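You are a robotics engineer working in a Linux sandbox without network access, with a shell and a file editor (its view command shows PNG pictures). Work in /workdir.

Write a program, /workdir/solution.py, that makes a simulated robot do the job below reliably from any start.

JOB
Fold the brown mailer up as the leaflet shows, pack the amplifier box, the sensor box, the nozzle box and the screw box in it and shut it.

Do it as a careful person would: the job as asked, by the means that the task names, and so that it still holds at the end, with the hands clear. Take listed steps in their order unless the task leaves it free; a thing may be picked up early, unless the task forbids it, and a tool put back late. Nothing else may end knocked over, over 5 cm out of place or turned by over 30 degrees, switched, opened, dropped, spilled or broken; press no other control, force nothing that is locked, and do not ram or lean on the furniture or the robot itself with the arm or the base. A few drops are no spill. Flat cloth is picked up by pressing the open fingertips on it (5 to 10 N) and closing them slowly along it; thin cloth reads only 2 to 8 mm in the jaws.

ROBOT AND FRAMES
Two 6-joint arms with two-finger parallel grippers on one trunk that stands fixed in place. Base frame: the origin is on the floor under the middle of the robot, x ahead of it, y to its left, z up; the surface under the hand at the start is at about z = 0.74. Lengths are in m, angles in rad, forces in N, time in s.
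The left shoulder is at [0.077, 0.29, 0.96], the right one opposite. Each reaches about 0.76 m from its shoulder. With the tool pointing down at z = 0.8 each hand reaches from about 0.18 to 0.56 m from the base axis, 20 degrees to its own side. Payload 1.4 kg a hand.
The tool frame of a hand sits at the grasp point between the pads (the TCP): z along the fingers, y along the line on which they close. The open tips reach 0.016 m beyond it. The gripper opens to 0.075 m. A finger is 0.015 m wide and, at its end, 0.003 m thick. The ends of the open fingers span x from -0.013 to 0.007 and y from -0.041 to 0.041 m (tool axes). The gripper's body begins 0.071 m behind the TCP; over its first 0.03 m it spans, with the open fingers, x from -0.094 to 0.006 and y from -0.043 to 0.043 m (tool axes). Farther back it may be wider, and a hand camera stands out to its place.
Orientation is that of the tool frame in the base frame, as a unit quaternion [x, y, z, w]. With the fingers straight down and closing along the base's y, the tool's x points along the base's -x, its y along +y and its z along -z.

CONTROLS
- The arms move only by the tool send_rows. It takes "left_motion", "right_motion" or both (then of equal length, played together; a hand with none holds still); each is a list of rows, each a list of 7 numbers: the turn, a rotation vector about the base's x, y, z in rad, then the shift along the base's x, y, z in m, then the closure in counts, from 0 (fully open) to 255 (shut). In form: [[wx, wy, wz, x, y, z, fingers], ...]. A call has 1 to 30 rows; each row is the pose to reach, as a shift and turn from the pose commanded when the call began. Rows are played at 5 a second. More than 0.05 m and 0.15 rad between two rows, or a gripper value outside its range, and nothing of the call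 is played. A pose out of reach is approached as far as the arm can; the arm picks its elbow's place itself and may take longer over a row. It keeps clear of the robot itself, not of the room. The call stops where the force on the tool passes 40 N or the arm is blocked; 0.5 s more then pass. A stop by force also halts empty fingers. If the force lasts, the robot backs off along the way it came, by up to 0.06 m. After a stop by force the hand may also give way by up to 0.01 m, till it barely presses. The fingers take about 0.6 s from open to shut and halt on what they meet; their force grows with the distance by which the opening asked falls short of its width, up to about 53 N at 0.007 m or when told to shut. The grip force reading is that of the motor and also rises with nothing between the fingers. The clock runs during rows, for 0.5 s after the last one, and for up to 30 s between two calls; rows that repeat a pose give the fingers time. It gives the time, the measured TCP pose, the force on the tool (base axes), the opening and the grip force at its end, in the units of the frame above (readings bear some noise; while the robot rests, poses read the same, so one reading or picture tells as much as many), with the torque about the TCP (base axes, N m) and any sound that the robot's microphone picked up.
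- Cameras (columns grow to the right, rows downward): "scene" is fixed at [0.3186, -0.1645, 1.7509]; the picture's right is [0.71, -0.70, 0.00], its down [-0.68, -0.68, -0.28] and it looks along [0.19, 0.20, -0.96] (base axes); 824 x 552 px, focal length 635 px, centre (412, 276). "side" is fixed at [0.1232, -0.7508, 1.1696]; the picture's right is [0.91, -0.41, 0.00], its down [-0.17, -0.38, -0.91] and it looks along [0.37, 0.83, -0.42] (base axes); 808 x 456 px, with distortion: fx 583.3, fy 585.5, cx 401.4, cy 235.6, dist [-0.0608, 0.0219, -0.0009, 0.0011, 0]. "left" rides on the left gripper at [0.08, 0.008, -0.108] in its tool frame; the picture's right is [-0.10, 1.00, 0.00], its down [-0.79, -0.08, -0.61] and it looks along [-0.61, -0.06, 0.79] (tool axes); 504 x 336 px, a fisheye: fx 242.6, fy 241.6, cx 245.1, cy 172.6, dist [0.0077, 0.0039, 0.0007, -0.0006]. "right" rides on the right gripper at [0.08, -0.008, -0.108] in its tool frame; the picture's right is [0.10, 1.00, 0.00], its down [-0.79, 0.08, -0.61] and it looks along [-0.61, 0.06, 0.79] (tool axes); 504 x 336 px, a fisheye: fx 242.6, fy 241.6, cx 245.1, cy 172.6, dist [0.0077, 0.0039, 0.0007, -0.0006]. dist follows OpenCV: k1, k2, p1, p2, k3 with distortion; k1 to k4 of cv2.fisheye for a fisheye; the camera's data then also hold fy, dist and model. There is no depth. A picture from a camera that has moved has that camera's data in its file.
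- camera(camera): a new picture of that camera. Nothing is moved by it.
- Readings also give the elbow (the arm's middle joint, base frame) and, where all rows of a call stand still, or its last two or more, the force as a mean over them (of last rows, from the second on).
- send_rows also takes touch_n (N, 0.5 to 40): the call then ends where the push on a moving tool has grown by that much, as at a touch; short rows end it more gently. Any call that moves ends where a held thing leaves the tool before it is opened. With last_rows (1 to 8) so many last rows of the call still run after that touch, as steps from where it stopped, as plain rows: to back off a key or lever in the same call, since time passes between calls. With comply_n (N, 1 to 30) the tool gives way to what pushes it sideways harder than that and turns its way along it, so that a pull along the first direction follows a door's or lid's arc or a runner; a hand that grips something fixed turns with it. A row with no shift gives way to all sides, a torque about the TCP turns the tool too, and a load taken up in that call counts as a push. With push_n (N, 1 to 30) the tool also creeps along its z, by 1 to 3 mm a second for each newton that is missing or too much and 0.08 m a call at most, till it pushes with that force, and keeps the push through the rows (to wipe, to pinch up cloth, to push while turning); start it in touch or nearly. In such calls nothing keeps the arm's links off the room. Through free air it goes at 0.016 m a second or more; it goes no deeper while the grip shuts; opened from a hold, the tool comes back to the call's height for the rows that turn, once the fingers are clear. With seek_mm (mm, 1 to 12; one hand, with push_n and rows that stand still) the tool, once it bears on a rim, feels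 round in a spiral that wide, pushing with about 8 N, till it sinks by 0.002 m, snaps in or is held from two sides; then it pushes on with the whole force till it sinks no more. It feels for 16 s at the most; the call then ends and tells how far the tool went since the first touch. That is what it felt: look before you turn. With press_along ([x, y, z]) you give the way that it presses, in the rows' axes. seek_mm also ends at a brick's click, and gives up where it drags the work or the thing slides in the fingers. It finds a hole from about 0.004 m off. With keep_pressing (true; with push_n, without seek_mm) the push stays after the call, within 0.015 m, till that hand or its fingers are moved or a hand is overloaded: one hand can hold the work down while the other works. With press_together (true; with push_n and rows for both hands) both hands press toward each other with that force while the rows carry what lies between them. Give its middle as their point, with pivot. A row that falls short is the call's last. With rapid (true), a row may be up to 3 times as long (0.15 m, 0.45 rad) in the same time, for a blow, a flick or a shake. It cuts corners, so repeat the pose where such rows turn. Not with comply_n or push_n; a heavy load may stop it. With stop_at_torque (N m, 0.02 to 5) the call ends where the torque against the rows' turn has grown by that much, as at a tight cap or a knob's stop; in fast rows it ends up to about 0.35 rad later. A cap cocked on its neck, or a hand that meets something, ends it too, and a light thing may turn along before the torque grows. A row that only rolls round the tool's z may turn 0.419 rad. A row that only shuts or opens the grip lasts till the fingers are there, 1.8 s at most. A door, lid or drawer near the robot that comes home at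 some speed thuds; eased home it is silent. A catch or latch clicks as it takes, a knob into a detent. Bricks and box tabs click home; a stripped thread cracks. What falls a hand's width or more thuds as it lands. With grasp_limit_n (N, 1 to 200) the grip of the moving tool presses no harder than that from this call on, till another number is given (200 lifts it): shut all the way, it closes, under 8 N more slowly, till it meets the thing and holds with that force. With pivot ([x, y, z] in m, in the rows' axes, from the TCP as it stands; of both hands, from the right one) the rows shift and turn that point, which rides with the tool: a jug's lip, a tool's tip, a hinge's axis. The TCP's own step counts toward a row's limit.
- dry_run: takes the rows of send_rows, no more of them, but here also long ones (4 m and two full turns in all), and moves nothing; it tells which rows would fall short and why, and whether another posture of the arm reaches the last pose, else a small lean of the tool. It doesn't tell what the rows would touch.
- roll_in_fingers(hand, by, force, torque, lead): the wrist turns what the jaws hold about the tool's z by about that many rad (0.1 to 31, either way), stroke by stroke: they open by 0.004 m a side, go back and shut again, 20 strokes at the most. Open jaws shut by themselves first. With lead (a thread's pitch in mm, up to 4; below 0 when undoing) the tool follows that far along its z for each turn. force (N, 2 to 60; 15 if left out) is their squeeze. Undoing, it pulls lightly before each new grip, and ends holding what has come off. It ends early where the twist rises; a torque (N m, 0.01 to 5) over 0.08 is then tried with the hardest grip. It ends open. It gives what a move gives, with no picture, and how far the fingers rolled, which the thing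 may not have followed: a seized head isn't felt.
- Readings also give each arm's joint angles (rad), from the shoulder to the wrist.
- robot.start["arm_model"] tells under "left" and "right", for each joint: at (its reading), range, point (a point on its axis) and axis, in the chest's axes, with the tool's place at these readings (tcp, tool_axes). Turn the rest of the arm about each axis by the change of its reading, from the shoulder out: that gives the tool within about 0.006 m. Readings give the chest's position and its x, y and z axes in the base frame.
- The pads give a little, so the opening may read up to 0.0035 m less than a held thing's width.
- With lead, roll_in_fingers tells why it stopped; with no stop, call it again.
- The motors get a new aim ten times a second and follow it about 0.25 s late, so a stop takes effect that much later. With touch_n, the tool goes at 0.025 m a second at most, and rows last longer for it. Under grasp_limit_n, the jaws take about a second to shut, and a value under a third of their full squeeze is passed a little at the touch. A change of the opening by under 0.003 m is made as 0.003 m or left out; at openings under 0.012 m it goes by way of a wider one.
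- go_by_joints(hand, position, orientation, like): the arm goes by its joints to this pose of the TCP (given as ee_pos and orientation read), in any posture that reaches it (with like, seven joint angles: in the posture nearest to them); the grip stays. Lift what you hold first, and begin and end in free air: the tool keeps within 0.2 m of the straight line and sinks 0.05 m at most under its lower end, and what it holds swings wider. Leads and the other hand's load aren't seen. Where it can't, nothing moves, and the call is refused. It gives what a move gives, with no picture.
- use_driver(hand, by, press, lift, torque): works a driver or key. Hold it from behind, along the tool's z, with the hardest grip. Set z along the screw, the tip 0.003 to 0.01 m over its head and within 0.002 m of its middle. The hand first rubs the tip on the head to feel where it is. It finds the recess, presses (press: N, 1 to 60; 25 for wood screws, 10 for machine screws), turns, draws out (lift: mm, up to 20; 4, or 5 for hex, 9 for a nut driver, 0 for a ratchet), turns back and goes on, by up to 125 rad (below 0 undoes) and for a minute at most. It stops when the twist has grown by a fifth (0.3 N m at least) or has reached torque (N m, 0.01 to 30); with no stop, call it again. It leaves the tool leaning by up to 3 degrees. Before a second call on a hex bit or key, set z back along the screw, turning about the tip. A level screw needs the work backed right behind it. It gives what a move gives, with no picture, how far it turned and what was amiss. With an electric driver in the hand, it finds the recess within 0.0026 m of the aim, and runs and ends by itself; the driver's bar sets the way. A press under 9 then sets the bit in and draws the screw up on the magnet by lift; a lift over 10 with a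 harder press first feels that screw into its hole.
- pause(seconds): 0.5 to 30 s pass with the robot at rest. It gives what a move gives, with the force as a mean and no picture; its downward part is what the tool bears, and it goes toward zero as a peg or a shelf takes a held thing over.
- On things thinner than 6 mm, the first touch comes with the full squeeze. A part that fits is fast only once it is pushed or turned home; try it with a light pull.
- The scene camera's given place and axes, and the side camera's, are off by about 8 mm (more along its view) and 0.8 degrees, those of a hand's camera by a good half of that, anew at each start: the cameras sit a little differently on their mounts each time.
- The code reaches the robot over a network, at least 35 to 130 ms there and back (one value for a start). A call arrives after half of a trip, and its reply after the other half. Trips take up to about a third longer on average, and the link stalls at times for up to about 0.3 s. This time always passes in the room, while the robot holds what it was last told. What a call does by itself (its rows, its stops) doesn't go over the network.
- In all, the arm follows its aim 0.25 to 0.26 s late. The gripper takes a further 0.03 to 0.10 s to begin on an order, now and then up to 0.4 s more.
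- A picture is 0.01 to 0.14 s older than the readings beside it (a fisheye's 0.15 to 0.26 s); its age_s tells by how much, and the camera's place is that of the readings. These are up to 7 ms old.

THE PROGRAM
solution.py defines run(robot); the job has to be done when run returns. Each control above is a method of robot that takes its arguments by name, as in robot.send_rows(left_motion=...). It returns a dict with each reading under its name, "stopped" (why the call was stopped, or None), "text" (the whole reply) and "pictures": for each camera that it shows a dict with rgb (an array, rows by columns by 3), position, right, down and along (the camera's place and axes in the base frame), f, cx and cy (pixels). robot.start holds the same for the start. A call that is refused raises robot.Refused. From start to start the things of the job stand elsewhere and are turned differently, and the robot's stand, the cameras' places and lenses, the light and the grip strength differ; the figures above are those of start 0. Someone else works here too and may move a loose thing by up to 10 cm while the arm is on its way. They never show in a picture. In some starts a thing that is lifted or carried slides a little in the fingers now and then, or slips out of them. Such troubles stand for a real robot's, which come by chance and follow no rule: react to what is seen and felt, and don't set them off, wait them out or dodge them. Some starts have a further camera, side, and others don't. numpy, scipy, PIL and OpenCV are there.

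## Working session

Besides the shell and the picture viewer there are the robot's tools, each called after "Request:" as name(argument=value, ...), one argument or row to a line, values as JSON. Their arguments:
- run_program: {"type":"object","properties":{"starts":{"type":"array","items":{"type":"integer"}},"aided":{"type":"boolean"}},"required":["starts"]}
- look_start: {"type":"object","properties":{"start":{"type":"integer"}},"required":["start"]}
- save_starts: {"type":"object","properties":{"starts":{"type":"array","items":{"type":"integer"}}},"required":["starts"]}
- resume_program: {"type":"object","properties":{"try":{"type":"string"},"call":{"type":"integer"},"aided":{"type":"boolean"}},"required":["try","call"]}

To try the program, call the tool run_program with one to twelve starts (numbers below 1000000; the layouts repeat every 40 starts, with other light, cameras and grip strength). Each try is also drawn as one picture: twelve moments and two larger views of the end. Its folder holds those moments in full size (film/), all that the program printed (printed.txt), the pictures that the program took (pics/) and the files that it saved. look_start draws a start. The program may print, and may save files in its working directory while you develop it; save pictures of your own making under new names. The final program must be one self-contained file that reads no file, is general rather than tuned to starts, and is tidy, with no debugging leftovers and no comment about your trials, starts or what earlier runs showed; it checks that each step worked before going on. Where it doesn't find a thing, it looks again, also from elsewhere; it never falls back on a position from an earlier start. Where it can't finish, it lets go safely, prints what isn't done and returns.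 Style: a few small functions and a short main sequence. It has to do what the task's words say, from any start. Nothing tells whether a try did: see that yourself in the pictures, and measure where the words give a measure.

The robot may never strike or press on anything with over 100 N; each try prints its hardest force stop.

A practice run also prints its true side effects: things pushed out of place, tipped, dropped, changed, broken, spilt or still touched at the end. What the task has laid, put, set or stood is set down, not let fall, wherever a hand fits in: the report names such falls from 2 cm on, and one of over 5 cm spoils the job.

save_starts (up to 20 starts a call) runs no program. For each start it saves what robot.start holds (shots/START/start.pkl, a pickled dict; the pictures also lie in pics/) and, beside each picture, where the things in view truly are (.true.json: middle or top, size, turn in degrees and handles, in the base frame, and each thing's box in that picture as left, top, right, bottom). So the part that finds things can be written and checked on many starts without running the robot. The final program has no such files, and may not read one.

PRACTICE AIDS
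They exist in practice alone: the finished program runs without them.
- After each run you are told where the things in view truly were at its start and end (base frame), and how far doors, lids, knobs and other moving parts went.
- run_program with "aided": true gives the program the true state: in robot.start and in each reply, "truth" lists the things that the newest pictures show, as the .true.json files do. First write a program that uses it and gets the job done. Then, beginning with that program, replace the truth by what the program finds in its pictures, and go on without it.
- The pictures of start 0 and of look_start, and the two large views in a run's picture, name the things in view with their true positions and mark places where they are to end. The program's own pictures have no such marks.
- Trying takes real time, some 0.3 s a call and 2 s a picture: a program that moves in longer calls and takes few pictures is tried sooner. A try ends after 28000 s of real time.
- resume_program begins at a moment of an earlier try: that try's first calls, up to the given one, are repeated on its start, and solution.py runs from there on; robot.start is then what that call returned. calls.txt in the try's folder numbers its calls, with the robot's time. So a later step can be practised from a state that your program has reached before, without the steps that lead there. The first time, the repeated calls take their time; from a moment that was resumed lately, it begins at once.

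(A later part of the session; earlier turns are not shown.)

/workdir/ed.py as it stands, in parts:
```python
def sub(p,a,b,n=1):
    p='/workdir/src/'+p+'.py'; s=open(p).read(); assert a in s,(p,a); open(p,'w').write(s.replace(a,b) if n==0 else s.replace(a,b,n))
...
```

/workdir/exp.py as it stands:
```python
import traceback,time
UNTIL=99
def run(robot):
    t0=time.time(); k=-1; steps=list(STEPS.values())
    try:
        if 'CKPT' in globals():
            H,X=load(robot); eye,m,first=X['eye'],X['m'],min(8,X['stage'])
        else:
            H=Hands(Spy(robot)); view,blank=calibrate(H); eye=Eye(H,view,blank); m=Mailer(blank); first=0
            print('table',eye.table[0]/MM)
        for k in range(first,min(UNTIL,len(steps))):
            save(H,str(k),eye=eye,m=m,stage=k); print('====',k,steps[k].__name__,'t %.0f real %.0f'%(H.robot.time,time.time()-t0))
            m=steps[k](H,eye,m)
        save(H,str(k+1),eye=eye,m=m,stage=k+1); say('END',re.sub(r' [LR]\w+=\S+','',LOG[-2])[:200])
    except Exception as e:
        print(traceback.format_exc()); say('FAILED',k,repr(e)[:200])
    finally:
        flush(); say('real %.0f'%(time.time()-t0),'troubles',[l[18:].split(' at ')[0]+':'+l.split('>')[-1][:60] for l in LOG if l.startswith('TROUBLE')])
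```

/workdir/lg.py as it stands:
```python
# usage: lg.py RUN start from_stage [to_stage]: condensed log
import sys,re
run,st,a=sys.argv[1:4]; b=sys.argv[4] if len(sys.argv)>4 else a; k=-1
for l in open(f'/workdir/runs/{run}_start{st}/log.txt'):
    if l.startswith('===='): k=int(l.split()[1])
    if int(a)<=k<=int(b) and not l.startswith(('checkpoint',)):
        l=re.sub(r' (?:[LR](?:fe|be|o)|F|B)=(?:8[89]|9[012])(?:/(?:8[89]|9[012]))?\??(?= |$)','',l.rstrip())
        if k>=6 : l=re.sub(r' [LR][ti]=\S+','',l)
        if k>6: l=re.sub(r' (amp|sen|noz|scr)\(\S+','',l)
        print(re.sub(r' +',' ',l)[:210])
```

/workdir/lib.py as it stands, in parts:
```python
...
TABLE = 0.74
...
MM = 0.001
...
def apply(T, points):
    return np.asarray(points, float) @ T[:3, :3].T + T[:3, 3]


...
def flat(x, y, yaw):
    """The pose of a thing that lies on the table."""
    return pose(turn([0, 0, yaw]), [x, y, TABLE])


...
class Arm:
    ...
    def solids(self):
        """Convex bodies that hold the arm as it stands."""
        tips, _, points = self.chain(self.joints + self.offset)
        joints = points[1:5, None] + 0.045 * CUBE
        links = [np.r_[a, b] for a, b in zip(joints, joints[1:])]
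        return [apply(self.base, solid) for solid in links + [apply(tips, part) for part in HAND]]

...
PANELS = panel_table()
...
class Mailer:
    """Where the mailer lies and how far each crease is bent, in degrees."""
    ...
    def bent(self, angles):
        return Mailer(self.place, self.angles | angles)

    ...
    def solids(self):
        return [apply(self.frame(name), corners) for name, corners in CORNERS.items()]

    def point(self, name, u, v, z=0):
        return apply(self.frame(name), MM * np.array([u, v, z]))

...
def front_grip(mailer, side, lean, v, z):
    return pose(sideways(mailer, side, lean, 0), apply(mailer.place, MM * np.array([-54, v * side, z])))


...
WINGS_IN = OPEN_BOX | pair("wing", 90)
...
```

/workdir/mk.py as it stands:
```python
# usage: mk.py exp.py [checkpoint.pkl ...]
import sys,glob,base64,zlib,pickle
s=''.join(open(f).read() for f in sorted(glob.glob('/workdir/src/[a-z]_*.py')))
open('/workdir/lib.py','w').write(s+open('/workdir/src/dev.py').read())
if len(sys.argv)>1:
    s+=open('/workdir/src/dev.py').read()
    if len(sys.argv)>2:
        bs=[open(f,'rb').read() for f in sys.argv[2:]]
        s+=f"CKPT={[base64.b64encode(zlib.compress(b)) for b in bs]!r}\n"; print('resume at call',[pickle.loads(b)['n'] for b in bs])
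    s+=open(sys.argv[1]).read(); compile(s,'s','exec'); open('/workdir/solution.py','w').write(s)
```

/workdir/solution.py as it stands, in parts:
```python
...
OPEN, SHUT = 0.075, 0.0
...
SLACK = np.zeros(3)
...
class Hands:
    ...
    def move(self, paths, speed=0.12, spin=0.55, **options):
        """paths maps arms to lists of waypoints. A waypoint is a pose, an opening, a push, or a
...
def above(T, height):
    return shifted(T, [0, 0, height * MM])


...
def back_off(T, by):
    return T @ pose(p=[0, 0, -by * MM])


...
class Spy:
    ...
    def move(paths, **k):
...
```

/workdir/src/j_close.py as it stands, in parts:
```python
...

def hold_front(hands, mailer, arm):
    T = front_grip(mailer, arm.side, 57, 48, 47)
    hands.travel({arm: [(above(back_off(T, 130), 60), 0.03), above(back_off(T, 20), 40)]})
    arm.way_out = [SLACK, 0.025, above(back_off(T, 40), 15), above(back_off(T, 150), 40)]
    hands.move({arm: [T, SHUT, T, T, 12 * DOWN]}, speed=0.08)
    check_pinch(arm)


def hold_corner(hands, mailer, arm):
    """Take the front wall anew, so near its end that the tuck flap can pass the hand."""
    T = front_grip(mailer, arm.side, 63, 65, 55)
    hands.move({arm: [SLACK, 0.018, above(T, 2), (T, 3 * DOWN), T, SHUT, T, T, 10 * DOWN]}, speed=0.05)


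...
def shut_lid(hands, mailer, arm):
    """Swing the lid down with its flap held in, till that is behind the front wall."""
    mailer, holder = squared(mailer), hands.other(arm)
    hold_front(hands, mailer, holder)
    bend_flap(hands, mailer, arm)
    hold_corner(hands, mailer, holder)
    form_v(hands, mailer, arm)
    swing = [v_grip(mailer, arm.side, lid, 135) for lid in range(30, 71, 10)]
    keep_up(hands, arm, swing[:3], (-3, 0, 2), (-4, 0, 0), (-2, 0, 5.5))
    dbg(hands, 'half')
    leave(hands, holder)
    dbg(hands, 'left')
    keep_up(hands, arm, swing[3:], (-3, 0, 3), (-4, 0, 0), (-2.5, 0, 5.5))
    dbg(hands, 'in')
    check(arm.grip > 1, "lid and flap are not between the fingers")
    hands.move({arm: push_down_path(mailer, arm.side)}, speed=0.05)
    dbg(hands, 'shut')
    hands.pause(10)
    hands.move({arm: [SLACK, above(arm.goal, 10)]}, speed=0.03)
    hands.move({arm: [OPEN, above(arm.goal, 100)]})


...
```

```bash
cd /workdir && python3 mk.py exp.py runs/101_start10/ck_8.pkl; ls runs | tail -30 | tr '\n' ' '; sed -n 1,109p src/dev.py | cut -c1-200
```

```text
resume at call [415]
108_start2 109_start11 109_start13 109_start15 109_start16 109_start17 109_start18 109_start2 109_start22 109_start23 109_start24 109_start6 109_start7 110_start7 111_start10 112_start10 113_start10 114_start11 114_start16 114_start18 114_start24 114_start25 114_start26 114_start27 114_start28 114_start29 114_start3 114_start7 114_start9 115_start28 # ---- dev only
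import pickle, base64, zlib
np.set_printoptions(precision=1, suppress=True, linewidth=200)
class Spy:
    def __init__(s, robot, n=0):
        s.r, s.n, s.start, s.Refused, s.T, s.log, s.last = robot, n, robot.start, robot.Refused, {}, [], robot.start
        s.time = 0; s.note(robot.start); s.cams=set(robot.start.get('pictures') or ['side'])|{'scene','left','right'}
    def note(s, r):
        for t in r.get('truth', []): s.T[t['name'].replace('brown mailer ', '')] = dict(t, n=s.n)
    def __getattr__(s, k):
        def f(**a):
            s.n += 1
            r = getattr(s.r, k)(**a); s.note(r)
            if 'left_force' in r: s.last = r
            s.time = r.get('time_s', s.time)
            if r.get('stopped'): print('  STOP', s.n, k, r['stopped'][:75])
            odd = [l for l in r['text'].split('\n') if k != 'camera' and not l.startswith(('left_', 'right_', 'chest', 'time_s', 'left joints', 'right joints', 'stops so far', 'stopped in'))]
            if odd: print('  TXT', s.n, odd)
            return r
        return f
SHORT = {'front wall':'F','back wall':'B','lid':'lid','tuck flap':'flap'}
for _s in ('left','right'):
    for _a,_b in (('front ear','fe'),('back ear','be'),('outer wall','o'),('wall top','t'),('inner wall','i'),('lid wing','w')): SHORT[_s+' '+_a]=_s[0].upper()+_b
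def true_mailer(spy):
    b = spy.T['brown mailer']; return flat(*b['centre'][:2], np.radians(b['yaw'] + 90))
def report(H, label='', M=None, arms=()):
    spy = H.robot; b = spy.T.get('brown mailer')
    s = ' '.join((f"{SHORT[k]}={t['now']:.1f}" if label.startswith('press') and SHORT[k][1:] in 'oti' else f"{SHORT[k]}={t['now']:.0f}") + ('' if t['n'] == spy.n else '?') for k, t in spy.T.items() if
    print(f'[{spy.n}] {label}:', s, '|', b and (b['centre'], b['yaw'] + 90, b['tilt']))
    for a in arms:
        print('     ', a.name, 'tip', apply(inverse(M), a.true_pose()[:3, 3]) / MM, 'goal', apply(inverse(M), a.goal[:3, 3]) / MM, 'F', a.force @ M[:3, :3], 'w %.1f' % (a.width / MM), 'g %.1f' % spy.l
def snap(H, *names):
    k = H.robot.n
    for n in names:
        p = H.picture(n); cv2.imwrite(f's{k:03d}_{n}.jpg', p['rgb'][..., ::-1], [cv2.IMWRITE_JPEG_QUALITY, 95])
LOG=[]; LOOKS_LOG=[]; say=print
def print(*a):
    LOG.append(' '.join(map(str,a)))
def flush():
    open('log.txt','w').write('\n'.join(LOG)+'\n'); pickle.dump(LOOKS_LOG,open('looks.pkl','wb'))
def save(H, name, **extra):
    if 'eye' in extra: extra['eye']={k:v for k,v in extra['eye'].__dict__.items() if k!='hands'}
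    if 'm' in extra: extra['m']=(extra['m'].place,extra['m'].angles)
    d = dict(n=H.robot.n, arms=[a.__dict__ for a in H.both], extra=extra, T=H.robot.T)
    pickle.dump(d, open(f'ck_{name}.pkl', 'wb')); print('checkpoint', name, H.robot.n)
def load(robot):
    d = min((pickle.loads(zlib.decompress(base64.b64decode(c))) for c in CKPT), key=lambda d: sum(
        np.linalg.norm((a['reading']@inverse(TO_TIP))[:3,3]-robot.start[a['name']+'_ee_pos']) for a in d['arms']))
    H = Hands.__new__(Hands); H.robot = Spy(robot, d['n']); H.clicks = 0; H.robot.T = d['T']
    H.both = tuple(Arm.__new__(Arm) for _ in range(2)); H.left, H.right = H.both
    for a, x in zip(H.both, d['arms']): a.push = SLACK; a.lapsed = False; a.lost = True; a.bearing = FINGERTIPS; a.way_out = []; a.__dict__.update(x); a.limits[ELBOW,0]=LEAST_BEND; a.base=a.base if a.
    X=d['extra']
    if 'eye' in X: e=Eye.__new__(Eye); e.__dict__.update(X['eye']); e.hands=H; X['eye']=e; X['m']=Mailer(*X['m'])
    return H, X
def trace(H, M, cuts, cams=(), minlen=4):
    """Split the next long moves at these waypoint numbers and report."""
    def move(paths, **k):
        n = max(map(len, paths.values()))
        if n < minlen: return Hands.move(H, paths, **k)
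        cs = [0] + [c for c in cuts if c < n] + [n]
        for a, b in zip(cs, cs[1:]):
            r = Hands.move(H, {arm: p[a:b] or [arm.goal] for arm, p in paths.items()}, **k)
            if cams: snap(H, *cams)
            report(H, 'wp%d' % b, M, list(paths))
            if r: return r
    H.move = move
def untrace(H): H.__dict__.pop('move', None)
KEYS = {'F':'front','B':'back','lid':'lid','flap':'flap'}
for _s,_g in (('L',1),('R',-1)):
    for _a,_b in (('fe','front ear'),('be','back ear'),('o','outer'),('t','top'),('i','inner'),('w','wing')): KEYS[_s+_a]=(_b,_g)
def truth(H, *cams):
    snap(H, *(cams or ('scene','side'))); spy=H.robot
    return Mailer(true_mailer(spy), {KEYS[SHORT[k]]: t['now'] for k, t in spy.T.items() if k in SHORT})
def dbg(H,label,cams=('side',)):
    if 'brown mailer' not in H.robot.T: return print(label,[(a.name,(a.true_pose()[:3,3]-a.goal[:3,3])/MM,round(a.width/MM,1),round(H.robot.last[a.name+'_finger_force'])) for a in H.both if a.push.any
    snap(H,*[c if c in H.robot.cams else 'scene' for c in cams]); report(H,label,true_mailer(H.robot),[a for a in H.both if np.linalg.norm(a.push)>0])
def res(H,a,label):
    print('   ',H.robot.n,a.name,label,'miss',(a.true_pose()[:3,3]-a.goal[:3,3])/MM,'dq',np.round(np.degrees(a.goal_joints-a.offset-a.joints),2).tolist(),'lead',np.round(np.degrees(a.lead),1).tolist()
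NAMES={v:k for k,v in KEYS.items()}
def dbg_look(eye,view,card,place,shapes,share,m,arm):
    H=eye.hands; spy=H.robot
    LOOKS_LOG.append(dict(n=spy.n,place=place,shapes=shapes,joints=[a.joints for a in H.both],got=(m.place,m.angles),T=dict(spy.T),t=spy.time,cam=view.T,arm=arm and arm.name))
    if arm or share<0.9:
        im=view.rgb[...,::-1].copy(); c,_=cv2.findContours(cover(view,m.solids()),cv2.RETR_LIST,cv2.CHAIN_APPROX_NONE); cv2.drawContours(im,c,-1,(0,255,0),1)
        cv2.imwrite(f'l{spy.n:03d}.jpg',np.hstack([im,np.dstack([np.uint8(127+127*card)]*3)]))
    out=f'[{spy.n}] SEE{"-"+arm.name if arm else ""} q{share:.2f} {m.place[:2,3]/MM} {np.degrees(yaw_of(m.place)):.1f}'
    if 'brown mailer' in spy.T:
        t=true_mailer(spy); out+=f' err {(m.place[:2,3]-t[:2,3])/MM} {np.degrees(wrap(yaw_of(m.place)-yaw_of(t))):.1f}'
    ta={KEYS[SHORT[k]]: t for k, t in spy.T.items() if k in SHORT}
    for k,a in m.angles.items():
        t=ta.get(k)
        if k!='floor' and (abs(a)>8 or (t and abs(t['now'])>8)): out+=f" {NAMES[k]}={a:.0f}"+(f"/{t['now']:.0f}"+'?'*(t['n']<spy.n-4*bool(arm)) if t else '')
    print(out+box_report(H))

def dbg_shots(H,seen,shots,blank,fit):
    spy=H.robot; t=true_mailer(spy) if 'brown mailer' in spy.T else None
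    pickle.dump(dict(seen={a.name:v for a,v in seen.items()},arms=[a.__dict__ for a in H.both],blank=blank,fit=fit,true=t),open('cal.pkl','wb'))
    for a in H.both:
        e=np.array([(fit@c@inverse(a.lens))[:3,3]-a.forward(q+a.offset)[:3,3] for q,c in seen[a]])/MM
        print('cal',a.name,len(seen[a]),'/',len(shots[a]),'rms',np.sqrt((e**2).mean(0)),'max %.1f'%np.abs(e).max(),np.degrees(a.offset))
def box_report(H):
    spy=H.robot; out=''
    if 'brown mailer' not in spy.T: return out
    M=true_mailer(spy)
    for k,t in spy.T.items():
        if k.endswith(' box'):
            p=apply(inverse(M),t['centre'])/MM
            if abs(p[0])<70 and abs(p[1])<100: out+=f" {k[:3]}({p[0]:.0f},{p[1]:.0f},{p[2]:.0f},{np.degrees(wrap(np.radians(t['yaw'])-yaw_of(M),np.pi)):.0f},t{t['tilt']})"
    return out
```

```bash
cd /workdir && cat src/e_model.py | sed -n 1,65p; cat > t32.py <<'E'
from lib import *
m=Mailer(flat(0,0,0),WINGS_IN)
for lid in (20,30,35,40,45,50,60,70):
    s=m.bent({'lid':lid,'flap':140})
    w=('wing',-1)
    say(lid,[np.int32((s.point(w,*p)-[0,0,TABLE])/MM).tolist() for p in PANELS[w][-1]] if 0 else '', np.int32((s.solids()[list(PANELS).index(w)]-[0,0,TABLE])/MM)[:6].tolist(), np.int32((s.point('flap',270,0)-[0,0,TABLE])/MM))
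E
python3 t32.py; python3 lg.py 114 3 8 | cut -c1-160 | sed -n 1,45p
```

```text
# ---------------------------------------------------------------- the mailer's panels

def mirrored(half):
    return half + [(u, -v) for u, v in reversed(half)]


def panel_table():
    """Each panel's parent, a point of its crease, its outward direction and its outline, in mm."""
    panels = {
        "floor": (None, (0, 0), (1, 0), mirrored([(-54, 93.2), (54, 93.2)])),
        "front": ("floor", (-54, 0), (-1, 0), mirrored([(-101.5, 0.1), (-104, 6.5), (-111.7, 9.5), (-111.7, 90), (-54, 90)])),
        "back": ("floor", (54, 0), (1, 0), mirrored([(54, 90), (112, 90)])),
        "lid": ("back", (112, 0), (1, 0), mirrored([(112, 82), (217, 82)])),
        "flap": ("lid", (217, 0), (1, 0), mirrored([(217, 78.5), (250, 78.5), (263.5, 73), (270, 58)]))}
    ear = [(57, 90), (57, 136), (61, 140.5), (94, 140.5), (108, 116), (110, 90)]
    for name, parent, hinge, outline in (
            ("front ear", "front", 90, [(-u, v) for u, v in ear]),
            ("back ear", "back", 90, ear),
            ("wing", "lid", 82, [(114.5, 82), (117, 94), (122, 104), (131, 114), (143, 123), (159, 132),
                                 (194, 132), (209.5, 84.5), (209.5, 82)]),
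            ("outer", "floor", 93.2, [(-55.3, 93.2), (-55.3, 151.3), (55.3, 151.3), (55.3, 93.2)]),
            ("top", "outer", 151.3, [(-51.5, 151.3), (-51.5, 158.1), (51.5, 158.1), (51.5, 151.3)]),
            ("inner", "top", 158.1, [(-51.3, 158.1), (-48.8, 214.5), (48.8, 214.5), (51.3, 158.1)])):
        for side in (1, -1):
            panels[name, side] = (parent if parent in panels else (parent, side), (0, side * hinge), (0, side),
                                  [(u, side * v) for u, v in outline])
    return panels


PANELS = panel_table()
CORNERS = {name: MM * np.array([(u, v, z) for u, v in panel[3] for z in (0, 3)]) for name, panel in PANELS.items()}


@lru_cache(maxsize=1000)
def crease(name, degrees):
    _, point, (du, dv), _ = PANELS[name]
    return about(np.r_[point, 1.5] * MM, [dv, -du, 0], np.radians(degrees))


class Mailer:
    """Where the mailer lies and how far each crease is bent, in degrees."""

    def __init__(self, place, angles=None):
        self.place, self.angles = place, {name: 0.0 for name in PANELS} | (angles or {})

    def bent(self, angles):
        return Mailer(self.place, self.angles | angles)

    def frame(self, name):
        """What takes a panel's points from where they lie in the flat blank to where they are."""
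        parent = PANELS[name][0]
        return self.frame(parent) @ crease(name, self.angles[name]) if parent else self.place

    def solids(self):
        return [apply(self.frame(name), corners) for name, corners in CORNERS.items()]

    def point(self, name, u, v, z=0):
        return apply(self.frame(name), MM * np.array([u, v, z]))

    def outward(self, name):
        return self.frame(name)[:3, :2] @ PANELS[name][2]

    def normal(self, name):
        """The way a panel moves as it is folded."""
        return self.frame(name)[:3, 2]
20  [[53, -83, 61], [53, -80, 61], [41, -83, 60], [41, -80, 60], [29, -83, 61], [29, -80, 61]] [ -1   0 108]
30  [[52, -83, 61], [52, -80, 61], [41, -83, 57], [41, -80, 57], [29, -83, 57], [29, -80, 57]] [-9  0 98]
35  [[52, -83, 61], [52, -80, 61], [41, -83, 56], [41, -80, 56], [30, -83, 55], [30, -80, 55]] [-12   0  92]
40  [[52, -83, 61], [52, -80, 61], [41, -83, 55], [41, -80, 55], [30, -83, 53], [30, -80, 53]] [-14   0  86]
45  [[52, -83, 61], [52, -80, 61], [41, -83, 54], [41, -80, 54], [31, -83, 51], [31, -80, 51]] [-17   0  80]
50  [[52, -83, 61], [52, -80, 61], [42, -83, 53], [42, -80, 53], [32, -83, 49], [32, -80, 49]] [-18   0  74]
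60  [[51, -83, 60], [51, -80, 60], [43, -83, 51], [43, -80, 51], [34, -83, 45], [34, -80, 45]] [-20   0  61]
70  [[51, -83, 60], [51, -80, 60], [45, -83, 49], [45, -80, 49], [37, -83, 42], [37, -80, 42]] [-19   0  48]
==== 8 shut t 1098 real 1996
[429] wrenched: Rw=95 lid=-40 Lw=93 flap=103 | ([0.402, -0.001, 0.741], 0.0, 0)
 left tip [115.6 37.9 142.4] goal [113.1 34.2 144.6] F [ 1.4 -0.8 6.1] w 2.2 g 51.6 rot 0.6
 right tip [-53.8 -53.4 43.1] goal [-50.5 -49.6 47. ] F [ 0.9 -0.8 15.3] w 2.5 g 52.1 rot 1.1
[434] pulled: Rw=95 lid=24 Lw=93 flap=82 | ([0.399, -0.004, 0.741], 1.0, 0)
 left tip [ 29.4 38.7 144.5] goal [ 40.5 32.2 156.1] F [-10.8 5.3 0.6] w 73.1 g 0.7 rot 3.7
 right tip [-52.3 -63. 50.5] goal [-48.3 -62.8 55. ] F [ 1.1 1.7 10.3] w 2.2 g 52.0 rot 0.6
 keep [-4 0 0] [-0.9 -7.5 -6.5]
 keep [-4.2 0. -1.2] [-0.4 -9.1 -5.3]
 keep [-4.2 0. -2.1] [-6.5 -8.3 -0.9]
 keep [-5.4 0. -2.3] [-3.7 -8. 0.4]
 keep [-6.1 0. -2.2] [ 9.3 -4.9 13.9]
 keep [-4.4 0. 0.3] [ 9.7 -3.3 10.5]
 keep [-2.6 0. 2.2] [ 8. -3.4 3.2]
 keep [-1.2 0. 2.8] [ 6.9 -3.4 -0.7]
[443] V: Rw=95 lid=15 Lw=93 flap=143 | ([0.399, -0.004, 0.742], 1.0, 0)
 left tip [ 23.2 32.1 116.9] goal [ 21.2 28.7 123.5] F [ 1. 1.8 -1. ] w 32.4 g 3.6 rot 1.4
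 right tip [-52.4 -63.1 50.6] goal [-48.3 -62.8 55. ] F [ 0.6 1.4 10.6] w 2.2 g 51.7 rot 0.5
 keep [-3 0 2] [ 5.5 -4. 0. ]
 keep [-2. 0. 2.] [ 3.7 -3.5 3.2]
 keep [-2. 0. 2.6] [ 2.4 -2.5 5.4]
 keep [-2. 0. 3.6] [ 2.5 -2.5 3.7]
 keep [-2. 0. 4.2] [ 2. -2.3 1.7]
[451] in: Rw=95 lid=61 Lw=93 flap=145 | ([0.397, -0.004, 0.741], 2.0, 0)
 left tip [-5.6 31.1 73.6] goal [-8.1 28.9 72.7] F [ 0.5 2.2 10. ] w 34.2 g 3.7 rot 0.9
[453] shut: Rw=95 lid=92 Lw=93 flap=95 | ([0.389, -0.005, 0.741], 4.0, 0)
 left tip [-20.8 35.8 64.3] goal [-24.6 34.4 68.5] F [-2.9 0.6 12.6] w 61.9 g 0.1 rot 1.5
[457] SEE q0.99 [391.3 -5.9] 4.0 err [ 2.3 -0.9] 0.0 lid=90/91? flap=90/89? Lw=90/93? Rw=90/95?
[461] SEE-left q0.99 [389.5 -8.8] 3.3 err [ 0.5 -3.8] -0.7 lid=90/91 flap=90/89 Lw=90/93 Rw=90/95
[464] pressed: Ro=89.5? F=89.3 Rw=95 B=91.2 lid=91 Lo=89.5 Lw=93 flap=89 | ([0.389, -0.005, 0.741], 4.0, 0)
 left tip [-32.8 0.3 55.1] goal [-29.8 -3.4 61. ] F [ 3.2 -3.3 14.7] w 0.0 g 40.0 rot 1.0
[468] SEE q0.99 [391.3 -5.9] 3.8 err [ 2.3 -0.9] -0.2 lid=90/91? flap=90/88? Lw=90/93? Rw=90/95?
[472] SEE-left q0.99 [390.2 -8.7] 3.6 err [ 1.2 -3.7] -0.4 lid=90/91 flap=90/88 Lw=90/93 Rw=90/95
```

```bash
cd /workdir && cat > t32.py <<'E'
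from lib import *
m=Mailer(flat(0,0,0),WINGS_IN)
for lid in (20,30,35,40,45,50,60,70):
    s=m.bent({'lid':lid,'flap':140})
    w=('wing',-1)
    say(lid,[np.int32((s.point(w,*p)-[0,0,TABLE])/MM)[[0,2]].tolist() for p in ((159,-132),(194,-132),(209.5,-84.5))], np.int32((s.point('flap',270,0)-[0,0,TABLE])/MM))
T=front_grip(m,-1,63,65,55)
say([np.int32((apply(T,MM*np.array(p))-[0,0,TABLE])/MM).tolist() for p in ((0,0,0),(-13,0,0),(7,0,0),(-94,0,-72),(6,0,-87),(-94,43,-87),(-94,-43,-87))])
E
python3 t32.py; python3 lg.py 114 28 8 | cut -c1-160 | sed -n 21,32p;  python3 lg.py 114 16 8 | cut -c1-160 | sed -n 17,32p; python3 lg.py 114 18 8 | cut -c1-160 | sed -n 17,32p
```

```text
20 [[-9, 86], [-21, 119], [18, 150]] [ -1   0 108]
30 [[-12, 75], [-30, 105], [3, 142]] [-9  0 98]
35 [[-13, 69], [-33, 97], [-3, 137]] [-12   0  92]
40 [[-14, 63], [-37, 90], [-10, 132]] [-14   0  86]
45 [[-14, 57], [-39, 82], [-16, 126]] [-17   0  80]
50 [[-14, 51], [-40, 73], [-22, 120]] [-18   0  74]
60 [[-11, 39], [-42, 57], [-31, 106]] [-20   0  61]
70 [[-7, 28], [-40, 40], [-38, 90]] [-19   0  48]
[[-54, -65, 55], [-54, -59, 66], [-54, -68, 48], [-54, -86, 171], [-54, -145, 89], [-97, -99, 178], [-11, -99, 178]]
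 keep [-3 0 2] [ 6.5 -6.6 1. ]
 keep [-2. 0. 2.2] [ 6.2 -6. 0.1]
 keep [-2. 0. 2.2] [ 4.6 -5.9 3. ]
 keep [-2. 0. 2.7] [ 4.2 -4.4 9.2]
 STOP 427 send_rows stopped in row 1 (left hand): the held thing left the tool; the commanded p
 keep [-2. 0. 4.4] [ 2.8 -2.7 7.2]
 keep [-2. 0. 5.5] [ 2.5 -2.9 5.7]
 keep [-2. 0. 5.5] [ 3.2 -2.1 4. ]
 keep [-2. 0. 5.5] [ 2.8 -1.3 5.9]
[432] in: Lw=93 lid=46 flap=147 Rw=95 | ([0.378, -0.018, 0.741], 8.0, 0)
 left tip [ 9.7 34.4 77.3] goal [ 5. 33.2 72.7] F [-0.5 1.7 10.1] w 34.8 g 3.8 rot 1.3
[434] shut: Lw=93 lid=14 flap=121 Rw=95 | ([0.372, -0.021, 0.741], 9.0, 0)
[434] V: Lw=93 lid=14 Rw=93 flap=142 | ([0.389, -0.006, 0.741], -2.0, 0)
 left tip [ 27.1 35.4 121.9] goal [ 22.1 33.2 123.5] F [ 8.6 -1.7 4. ] w 30.4 g 2.0 rot 1.3
 right tip [-49.6 -59.6 51.2] goal [-46.6 -58.9 55. ] F [ 0.6 1.6 10.8] w 2.1 g 54.2 rot 0.4
 keep [-3 0 2] [ 2.8 -2. -0.4]
 keep [-2.5 0. 1.9] [ 1.3 -1.5 3.8]
 keep [-2.3 0. 2.6] [ 0.4 -1.2 5.3]
 keep [-2.2 0. 3.6] [ 0.5 -0.6 3.5]
 keep [-2.1 0. 4.2] [-0.1 -0.7 1.6]
[442] in: Lw=93 lid=60 Rw=93 flap=143 | ([0.387, -0.006, 0.741], -1.0, 0)
 left tip [-6.7 33.8 74.2] goal [-7.1 33.1 72.7] F [-0.6 0.5 8.5] w 35.3 g 3.0 rot 0.4
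[444] shut: Lw=93 lid=91 Rw=93 flap=92 | ([0.381, -0.005, 0.741], 1.0, 0)
 left tip [-22.1 37.4 64. ] goal [-25.6 36.8 68.5] F [-4. -0.1 11.7] w 62.6 g 0.1 rot 1.6
[448] SEE q0.99 [384.6 -4.1] 0.8 err [3.6 0.9] -0.2 lid=90/91? flap=90/88? Lw=90/93? Rw=90/93?
[452] SEE-left q0.99 [382.6 -5.4] 0.3 err [ 1.6 -0.4] -0.7 lid=90/91 flap=90/88 Lw=90/93 Rw=90/93
[455] pressed: Lo=89.5 F=89.2 B=91.2 Lw=93 Ro=89.4? lid=91 Rw=93 flap=88 | ([0.381, -0.005, 0.741], 1.0, 0)
 left tip [-31.5 -0.9 55.3] goal [-28.4 -0. 61. ] F [ 4.3 -2.9 14.7] w 0.0 g 41.7 rot 0.5
[454] V: Lw=93 lid=21 flap=141 Rw=94 | ([0.409, -0.009, 0.741], 3.0, 0)
 left tip [ 19.1 34.1 118.8] goal [ 17.7 26.2 123.5] F [ 7. -2.9 4.1] w 31.9 g 1.9 rot 1.9
 right tip [-51.4 -68.1 51.3] goal [-50.2 -66.5 55. ] F [-2.6 2.1 12.6] w 1.9 g 54.5 rot 0.6
 keep [-3 0 2] [ 2.7 -5.7 -1.4]
 keep [-2.5 0. 1.7] [ 0.9 -5.6 1. ]
 keep [-2.3 0. 1.9] [ 0.7 -5.2 4. ]
 keep [-2.2 0. 2.6] [ 1.7 -4.5 5.5]
 keep [-2. 0. 3.6] [ 1.3 -4.3 4. ]
 keep [-2. 0. 4.3] [-0.1 -5.7 -4. ]
[463] in: Lw=93 lid=70 flap=139 Rw=94 | ([0.409, -0.01, 0.741], 4.0, 0)
 left tip [-15. 32.6 69. ] goal [-13.6 26.9 72.7] F [-0.1 -0.1 7.8] w 35.4 g 2.8 rot 1.4
[465] shut: Lw=93 lid=91 flap=91 Rw=94 | ([0.402, -0.01, 0.741], 6.0, 0)
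 left tip [-28.9 33.8 65. ] goal [-31.3 31. 68.5] F [-2.9 -0.2 13. ] w 62.2 g 0.0 rot 2.1
[469] SEE q0.99 [403.4 -12.1] 5.8 err [ 1.4 -2.1] -0.2 lid=90/91? flap=90/88? Lw=90/93? Rw=90/94?
[473] SEE-left q0.99 [400.1 -14.8] 5.5 err [-1.9 -4.8] -0.5 lid=90/91 flap=90/88 Lw=90/93 Rw=90/94
[476] pressed: Ro=89.5? Lo=89.5 F=89.2 B=91.2 Lw=93 lid=91 flap=88 Rw=94 | ([0.402, -0.01, 0.741], 6.0, 0)
```

```bash
cd /workdir && cat > e1.py <<'E'
from ed import *
sub('j_close','''def hold_front(hands, mailer, arm):
''','''def way_off(T, opening):
    return [SLACK, opening, above(back_off(T, 40), 15), above(back_off(T, 150), 40)]


def hold_front(hands, mailer, arm):
''')
sub('j_close','''    arm.way_out = [SLACK, 0.025, above(back_off(T, 40), 15), above(back_off(T, 150), 40)]
''','''    arm.way_out = way_off(T, 0.025)
''')
sub('j_close','''    hands.move({arm: [SLACK, 0.018, above(T, 2)''','''    arm.way_out = way_off(T, 0.014)
    hands.move({arm: [SLACK, 0.018, above(T, 2)''')
sub('j_close','swing[:3]','swing[:4]')
sub('j_close','swing[3:], (-3, 0, 3), (-4, 0, 0), (-2.5, 0, 5.5)','swing[4:], (-2, 0, 4), (-4, 0, 0), (-2, 0, 5.5)')
sub('j_close','''    hands.move({arm: [SLACK, above(arm.goal, 10)]}, speed=0.03)
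    hands.move({arm: [OPEN, above(arm.goal, 100)]})
''','''    hands.move({arm: [SLACK, above(arm.goal, 10)]}, speed=0.03)
    hands.move({arm: [(above(arm.goal, 25), OPEN), above(arm.goal, 120)]})
''')
E
python3 e1.py && python3 mk.py exp.py && python3 undef.py solution.py; sed -n '/^def shut_lid/,/^def press_lid/p' src/j_close.py; cat src/h_sides.py | sed -n '/^def seat_wall/,$p'; python3 seat.py 114 | cut -c1-250
```

```text
undefined CKPT in load
unused ['LABEL_DOWN', 'res', 'run', 'trace', 'truth', 'untrace']
def shut_lid(hands, mailer, arm):
    """Swing the lid down with its flap held in, till that is behind the front wall."""
    mailer, holder = squared(mailer), hands.other(arm)
    hold_front(hands, mailer, holder)
    bend_flap(hands, mailer, arm)
    hold_corner(hands, mailer, holder)
    form_v(hands, mailer, arm)
    swing = [v_grip(mailer, arm.side, lid, 135) for lid in range(30, 71, 10)]
    keep_up(hands, arm, swing[:4], (-3, 0, 2), (-4, 0, 0), (-2, 0, 5.5))
    dbg(hands, 'half')
    leave(hands, holder)
    dbg(hands, 'left')
    keep_up(hands, arm, swing[4:], (-2, 0, 4), (-4, 0, 0), (-2, 0, 5.5))
    dbg(hands, 'in')
    check(arm.grip > 1, "lid and flap are not between the fingers")
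    hands.move({arm: push_down_path(mailer, arm.side)}, speed=0.05)
    dbg(hands, 'shut')
    hands.pause(10)
    hands.move({arm: [SLACK, above(arm.goal, 10)]}, speed=0.03)
    hands.move({arm: [(above(arm.goal, 25), OPEN), above(arm.goal, 120)]})


def press_lid(hands, mailer, arm):
def seat_wall(hands, mailer, arm):
    """Pinch the double wall so lightly that it can still slide, and press on it with the palm
    till its tabs click into the floor."""
    def hand(u, z, forward):
        return pose(astride(mailer, arm.side, 0, forward), apply(mailer.place, MM * np.array([u, 90 * arm.side, z])))

    home, clicks = hand(42, 16, 52), hands.clicks
    hands.move({arm: [(hand(18, 32, 40), 0.042, SLACK), hand(42, 28, 52), hand(42, 19, 52)], hands.other(arm): [0.04]}, speed=0.05)
    arm.bearing = PALM
    hands.move({arm: [0.006, SLACK, SLACK]})
    dbg(hands, 'pinched', (arm.name,))
    for opening in (8.3, 7.5, 8.8, 6.8, 8, 9.3, 6):
        hands.move({arm: [(home, 4 * DOWN), 0.014, home, opening * MM, home, home, 22 * DOWN, *[home] * 6]})
        dbg(hands, 'pressT %.1f' % opening, (arm.name,))
        hands.move({arm: [0.014, home]})
        if hands.clicks > clicks + 1:
            break
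    dbg(hands, 'pressed', (arm.name,))
    hands.move({arm: [(hand(42, 20, 52), SLACK), 0.04, hand(10, 85, 40), aside(mailer, hand(0, 0, 30), arm.side)]})
    arm.bearing = FINGERTIPS


def roll_side(hands, mailer, arm, clicks):
    """Fold one side wall, unless its tabs have been heard since there were so many clicks."""
    if hands.clicks > clicks:
        return
    side, holder, seen, mailer = arm.side, hands.other(arm), mailer.angles, Mailer(mailer.place)
    hold_floor(hands, mailer, holder, 0.04)
    hands.move({holder: [along(mailer.place, 0, 4 * side, -17)]})
    if seen["outer", side] < 28:
        if seen["inner", -side] < 45:
            right_walls(hands, mailer, arm)
        lift_side(hands, mailer, arm)
        dbg(hands, 'lifted', (arm.name,))
    tuck_side(hands, mailer, arm)
    seat_wall(hands, mailer, arm)
    leave(hands, holder)
    check(hands.clicks > clicks, "the tabs have not clicked in")
3 
   R T 72/102 F91 B91 | P 68/112 F91 B91 | 70.0/110.1 F91.3 B91.3 o90.1 v92 z9.2 f25 w8.6 g44 | 69.9/110.1 F91.3 B91.3 o90.3 v92 z10.3 f23 w8.6 g32 STOPR | 69.7/110.4 F91.3 B91.3 o90.2 v92 z10.2 f24 w8.3 g52 | 70.3/109.8 F91.3 B91.3 o90.4 v91 z10.1 f
   L T 98/62 F91? B91 | P 70/110 F91? B91 * * | 82.9/97.5 F91.2? B90.9 o89.7 v89 z8.8 f21 w9.4 g9
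7 
   R T 72/98 F91 B91 | P 68/112 F91 B91 * * | 80.9/99.5 F91.3 B91.3 o90.2 v91 z10.5 f25 w9.2 g9
   L T 98/63 F91? B91 | P 69/111 F91? B91 * * | 81.2/99.2 F91.2? B91.0 o89.7 v94 z10.3 f22 w9.3 g10
9 
   R T 94/68 F91 B91 | P 69/111 F91 B91 | 68.7/110.0 F91.3 B91.3 o90.4 v93 z11.4 f24 w9.7 g13 | 70.2/109.9 F91.3 B91.3 o90.3 v94 z11.8 f25 w8.8 g26 STOPR | 69.4/110.6 F91.2 B91.2 o90.3 v92 z11.1 f25 w8.5 g55 | 70.1/110.0 F91.2 B91.2 o90.3 v94 z11.9 f
   L T 98/62 F91? B91 | P 70/110 F91? B91 * * | 80.8/99.6 F91.2? B90.8 o89.7 v91 z8.5 f22 w9.2 g9
11 
   R T 77/16 F92 B89
   R T 76/17 F92 B88
   R T 71/70 F91 B79 | P 69/111 F91 B80 | 66.2/113.7 F91.4 B81.7 o90.2 v90 z8.6 f24 w8.6 g30 | 71.5/108.7 F91.2 B82.3 o90.0 v89 z8.9 f23 w8.8 g16 * *
   L T 98/63 F91 B88? | P 70/110 F91 B88? * * | 90.7/89.8 F90.9 B88.1? o89.9 v94 z10. f24 w9.4 g8
16 
   R T 76/17 F92 B91
   R T 98/62 F89 B91 | P 70/110 F89 B91 * * | 85.1/95.4 F88.6 B91.2 o89.6 v90 z11. f23 w9.5 g7
   L T 98/62 F89 B91? | P 73/107 F88 B91? * * | 85.7/94.8 F89.4 B91.1? o89.6 v90 z7. f21 w9.5 g8
18 
   R T 76/16 F92 B90
   R T 75/19 F92 B88
   R T 72/86 F91 B80 STOPL | P 68/112 F91 B82 | 70.3/109.8 F91.2 B82.2 o90.3 v93 z9.3 f24 w8.9 g21 * * | 81.4/99.0 F91.2 B88.0 o90.4 v94 z8.9 f22 w9.0 g30
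   L T 98/63 F91? B88? | P 69/111 F91? B88? * * | 81.6/98.8 F91.1? B89.2 o90.0 v91 z10.9 f25 w9.2 g10
24 
   R T 90/73 F91 B91 | P 70/110 F91 B91 * * | 81.8/98.6 F91.3 B91.3 o89.7 v94 z10.4 f23 w9.4 g8
   L T 98/63 F91 B91? | P 69/111 F91 B91? * * | 87.6/92.9 F91.0 B91.1? o89.7 v92 z9. f24 w9.4 g8
25 
   R T 77/15 F92 B92
   R T 77/16 F88 B92
   R T 70/83 F80 B91 | P 69/111 F81 B91 | 72.8/107.4 F82.3 B91.1 o90.1 v93 z9.9 f23 w9.2 g6 * *
   L T 89/74 F88? B91? | P 70/110 F88? B91? * * | 85.6/94.8 F88.3? B91.0? o89.9 v93 z9.5 f25 w9.4 g8
26 
   R T 76/90 F91 B91 | P 69/111 F91 B91 | 68.8/109.7 F91.3 B91.2 o90.4 v92 z11.1 f26 w10.0 g13 | 70.5/109.6 F91.3 B91.2 o90.3 v94 z11.4 f26 w8.8 g26 * *
   L T 98/62 F91? B91 | P 69/111 F91? B91 | 68.8/109.5 F91.2? B91.0 o90.4 v92 z11.1 f25 w10.0 g13 | 73.5/106.7 F91.2? B91.0 o90.1 v93 z11.7 f24 w8.8 g25 * *
27 
   R T 76/16 F92 B91
   R T 98/63 F91 B89 | P 70/110 F91 B89 * * | 89.1/91.4 F90.8 B88.9 o89.6 v94 z11. f25 w9.3 g7
   L T 98/62 F91? B89 | P 72/109 F91? B89? * * | 89.6/90.8 F90.8? B89.3 o89.6 v91 z9.1 f23 w9.3 g5
28 
   R T 75/93 F91 B91 | P 68/112 F91 B91 * * | 80.2/100.1 F91.2 B91.2 o89.7 v90 z11.3 f25 w9.1 g8
   L T 98/63 F91? B91 | P 70/110 F91? B91 * * | 90.3/90.2 F91.2? B90.9 o89.7 v96 z10.9 f24 w9.4 g9
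29 
   R T 74/96 F91 B91 | P 68/112 F91 B91 | 68.8/109.5 F91.3 B91.3 o90.4 v93 z10.9 f26 w10.1 g13 | 70.7/109.4 F91.3 B91.3 o90.3 v94 z11.6 f25 w8.8 g24 * *
   L T 98/62 F91 B91 | P 71/109 F91 B91 * * | 88.6/91.9 F90.7 B90.7 o89.6 v91 z9.7 f24 w9.3 g10
```

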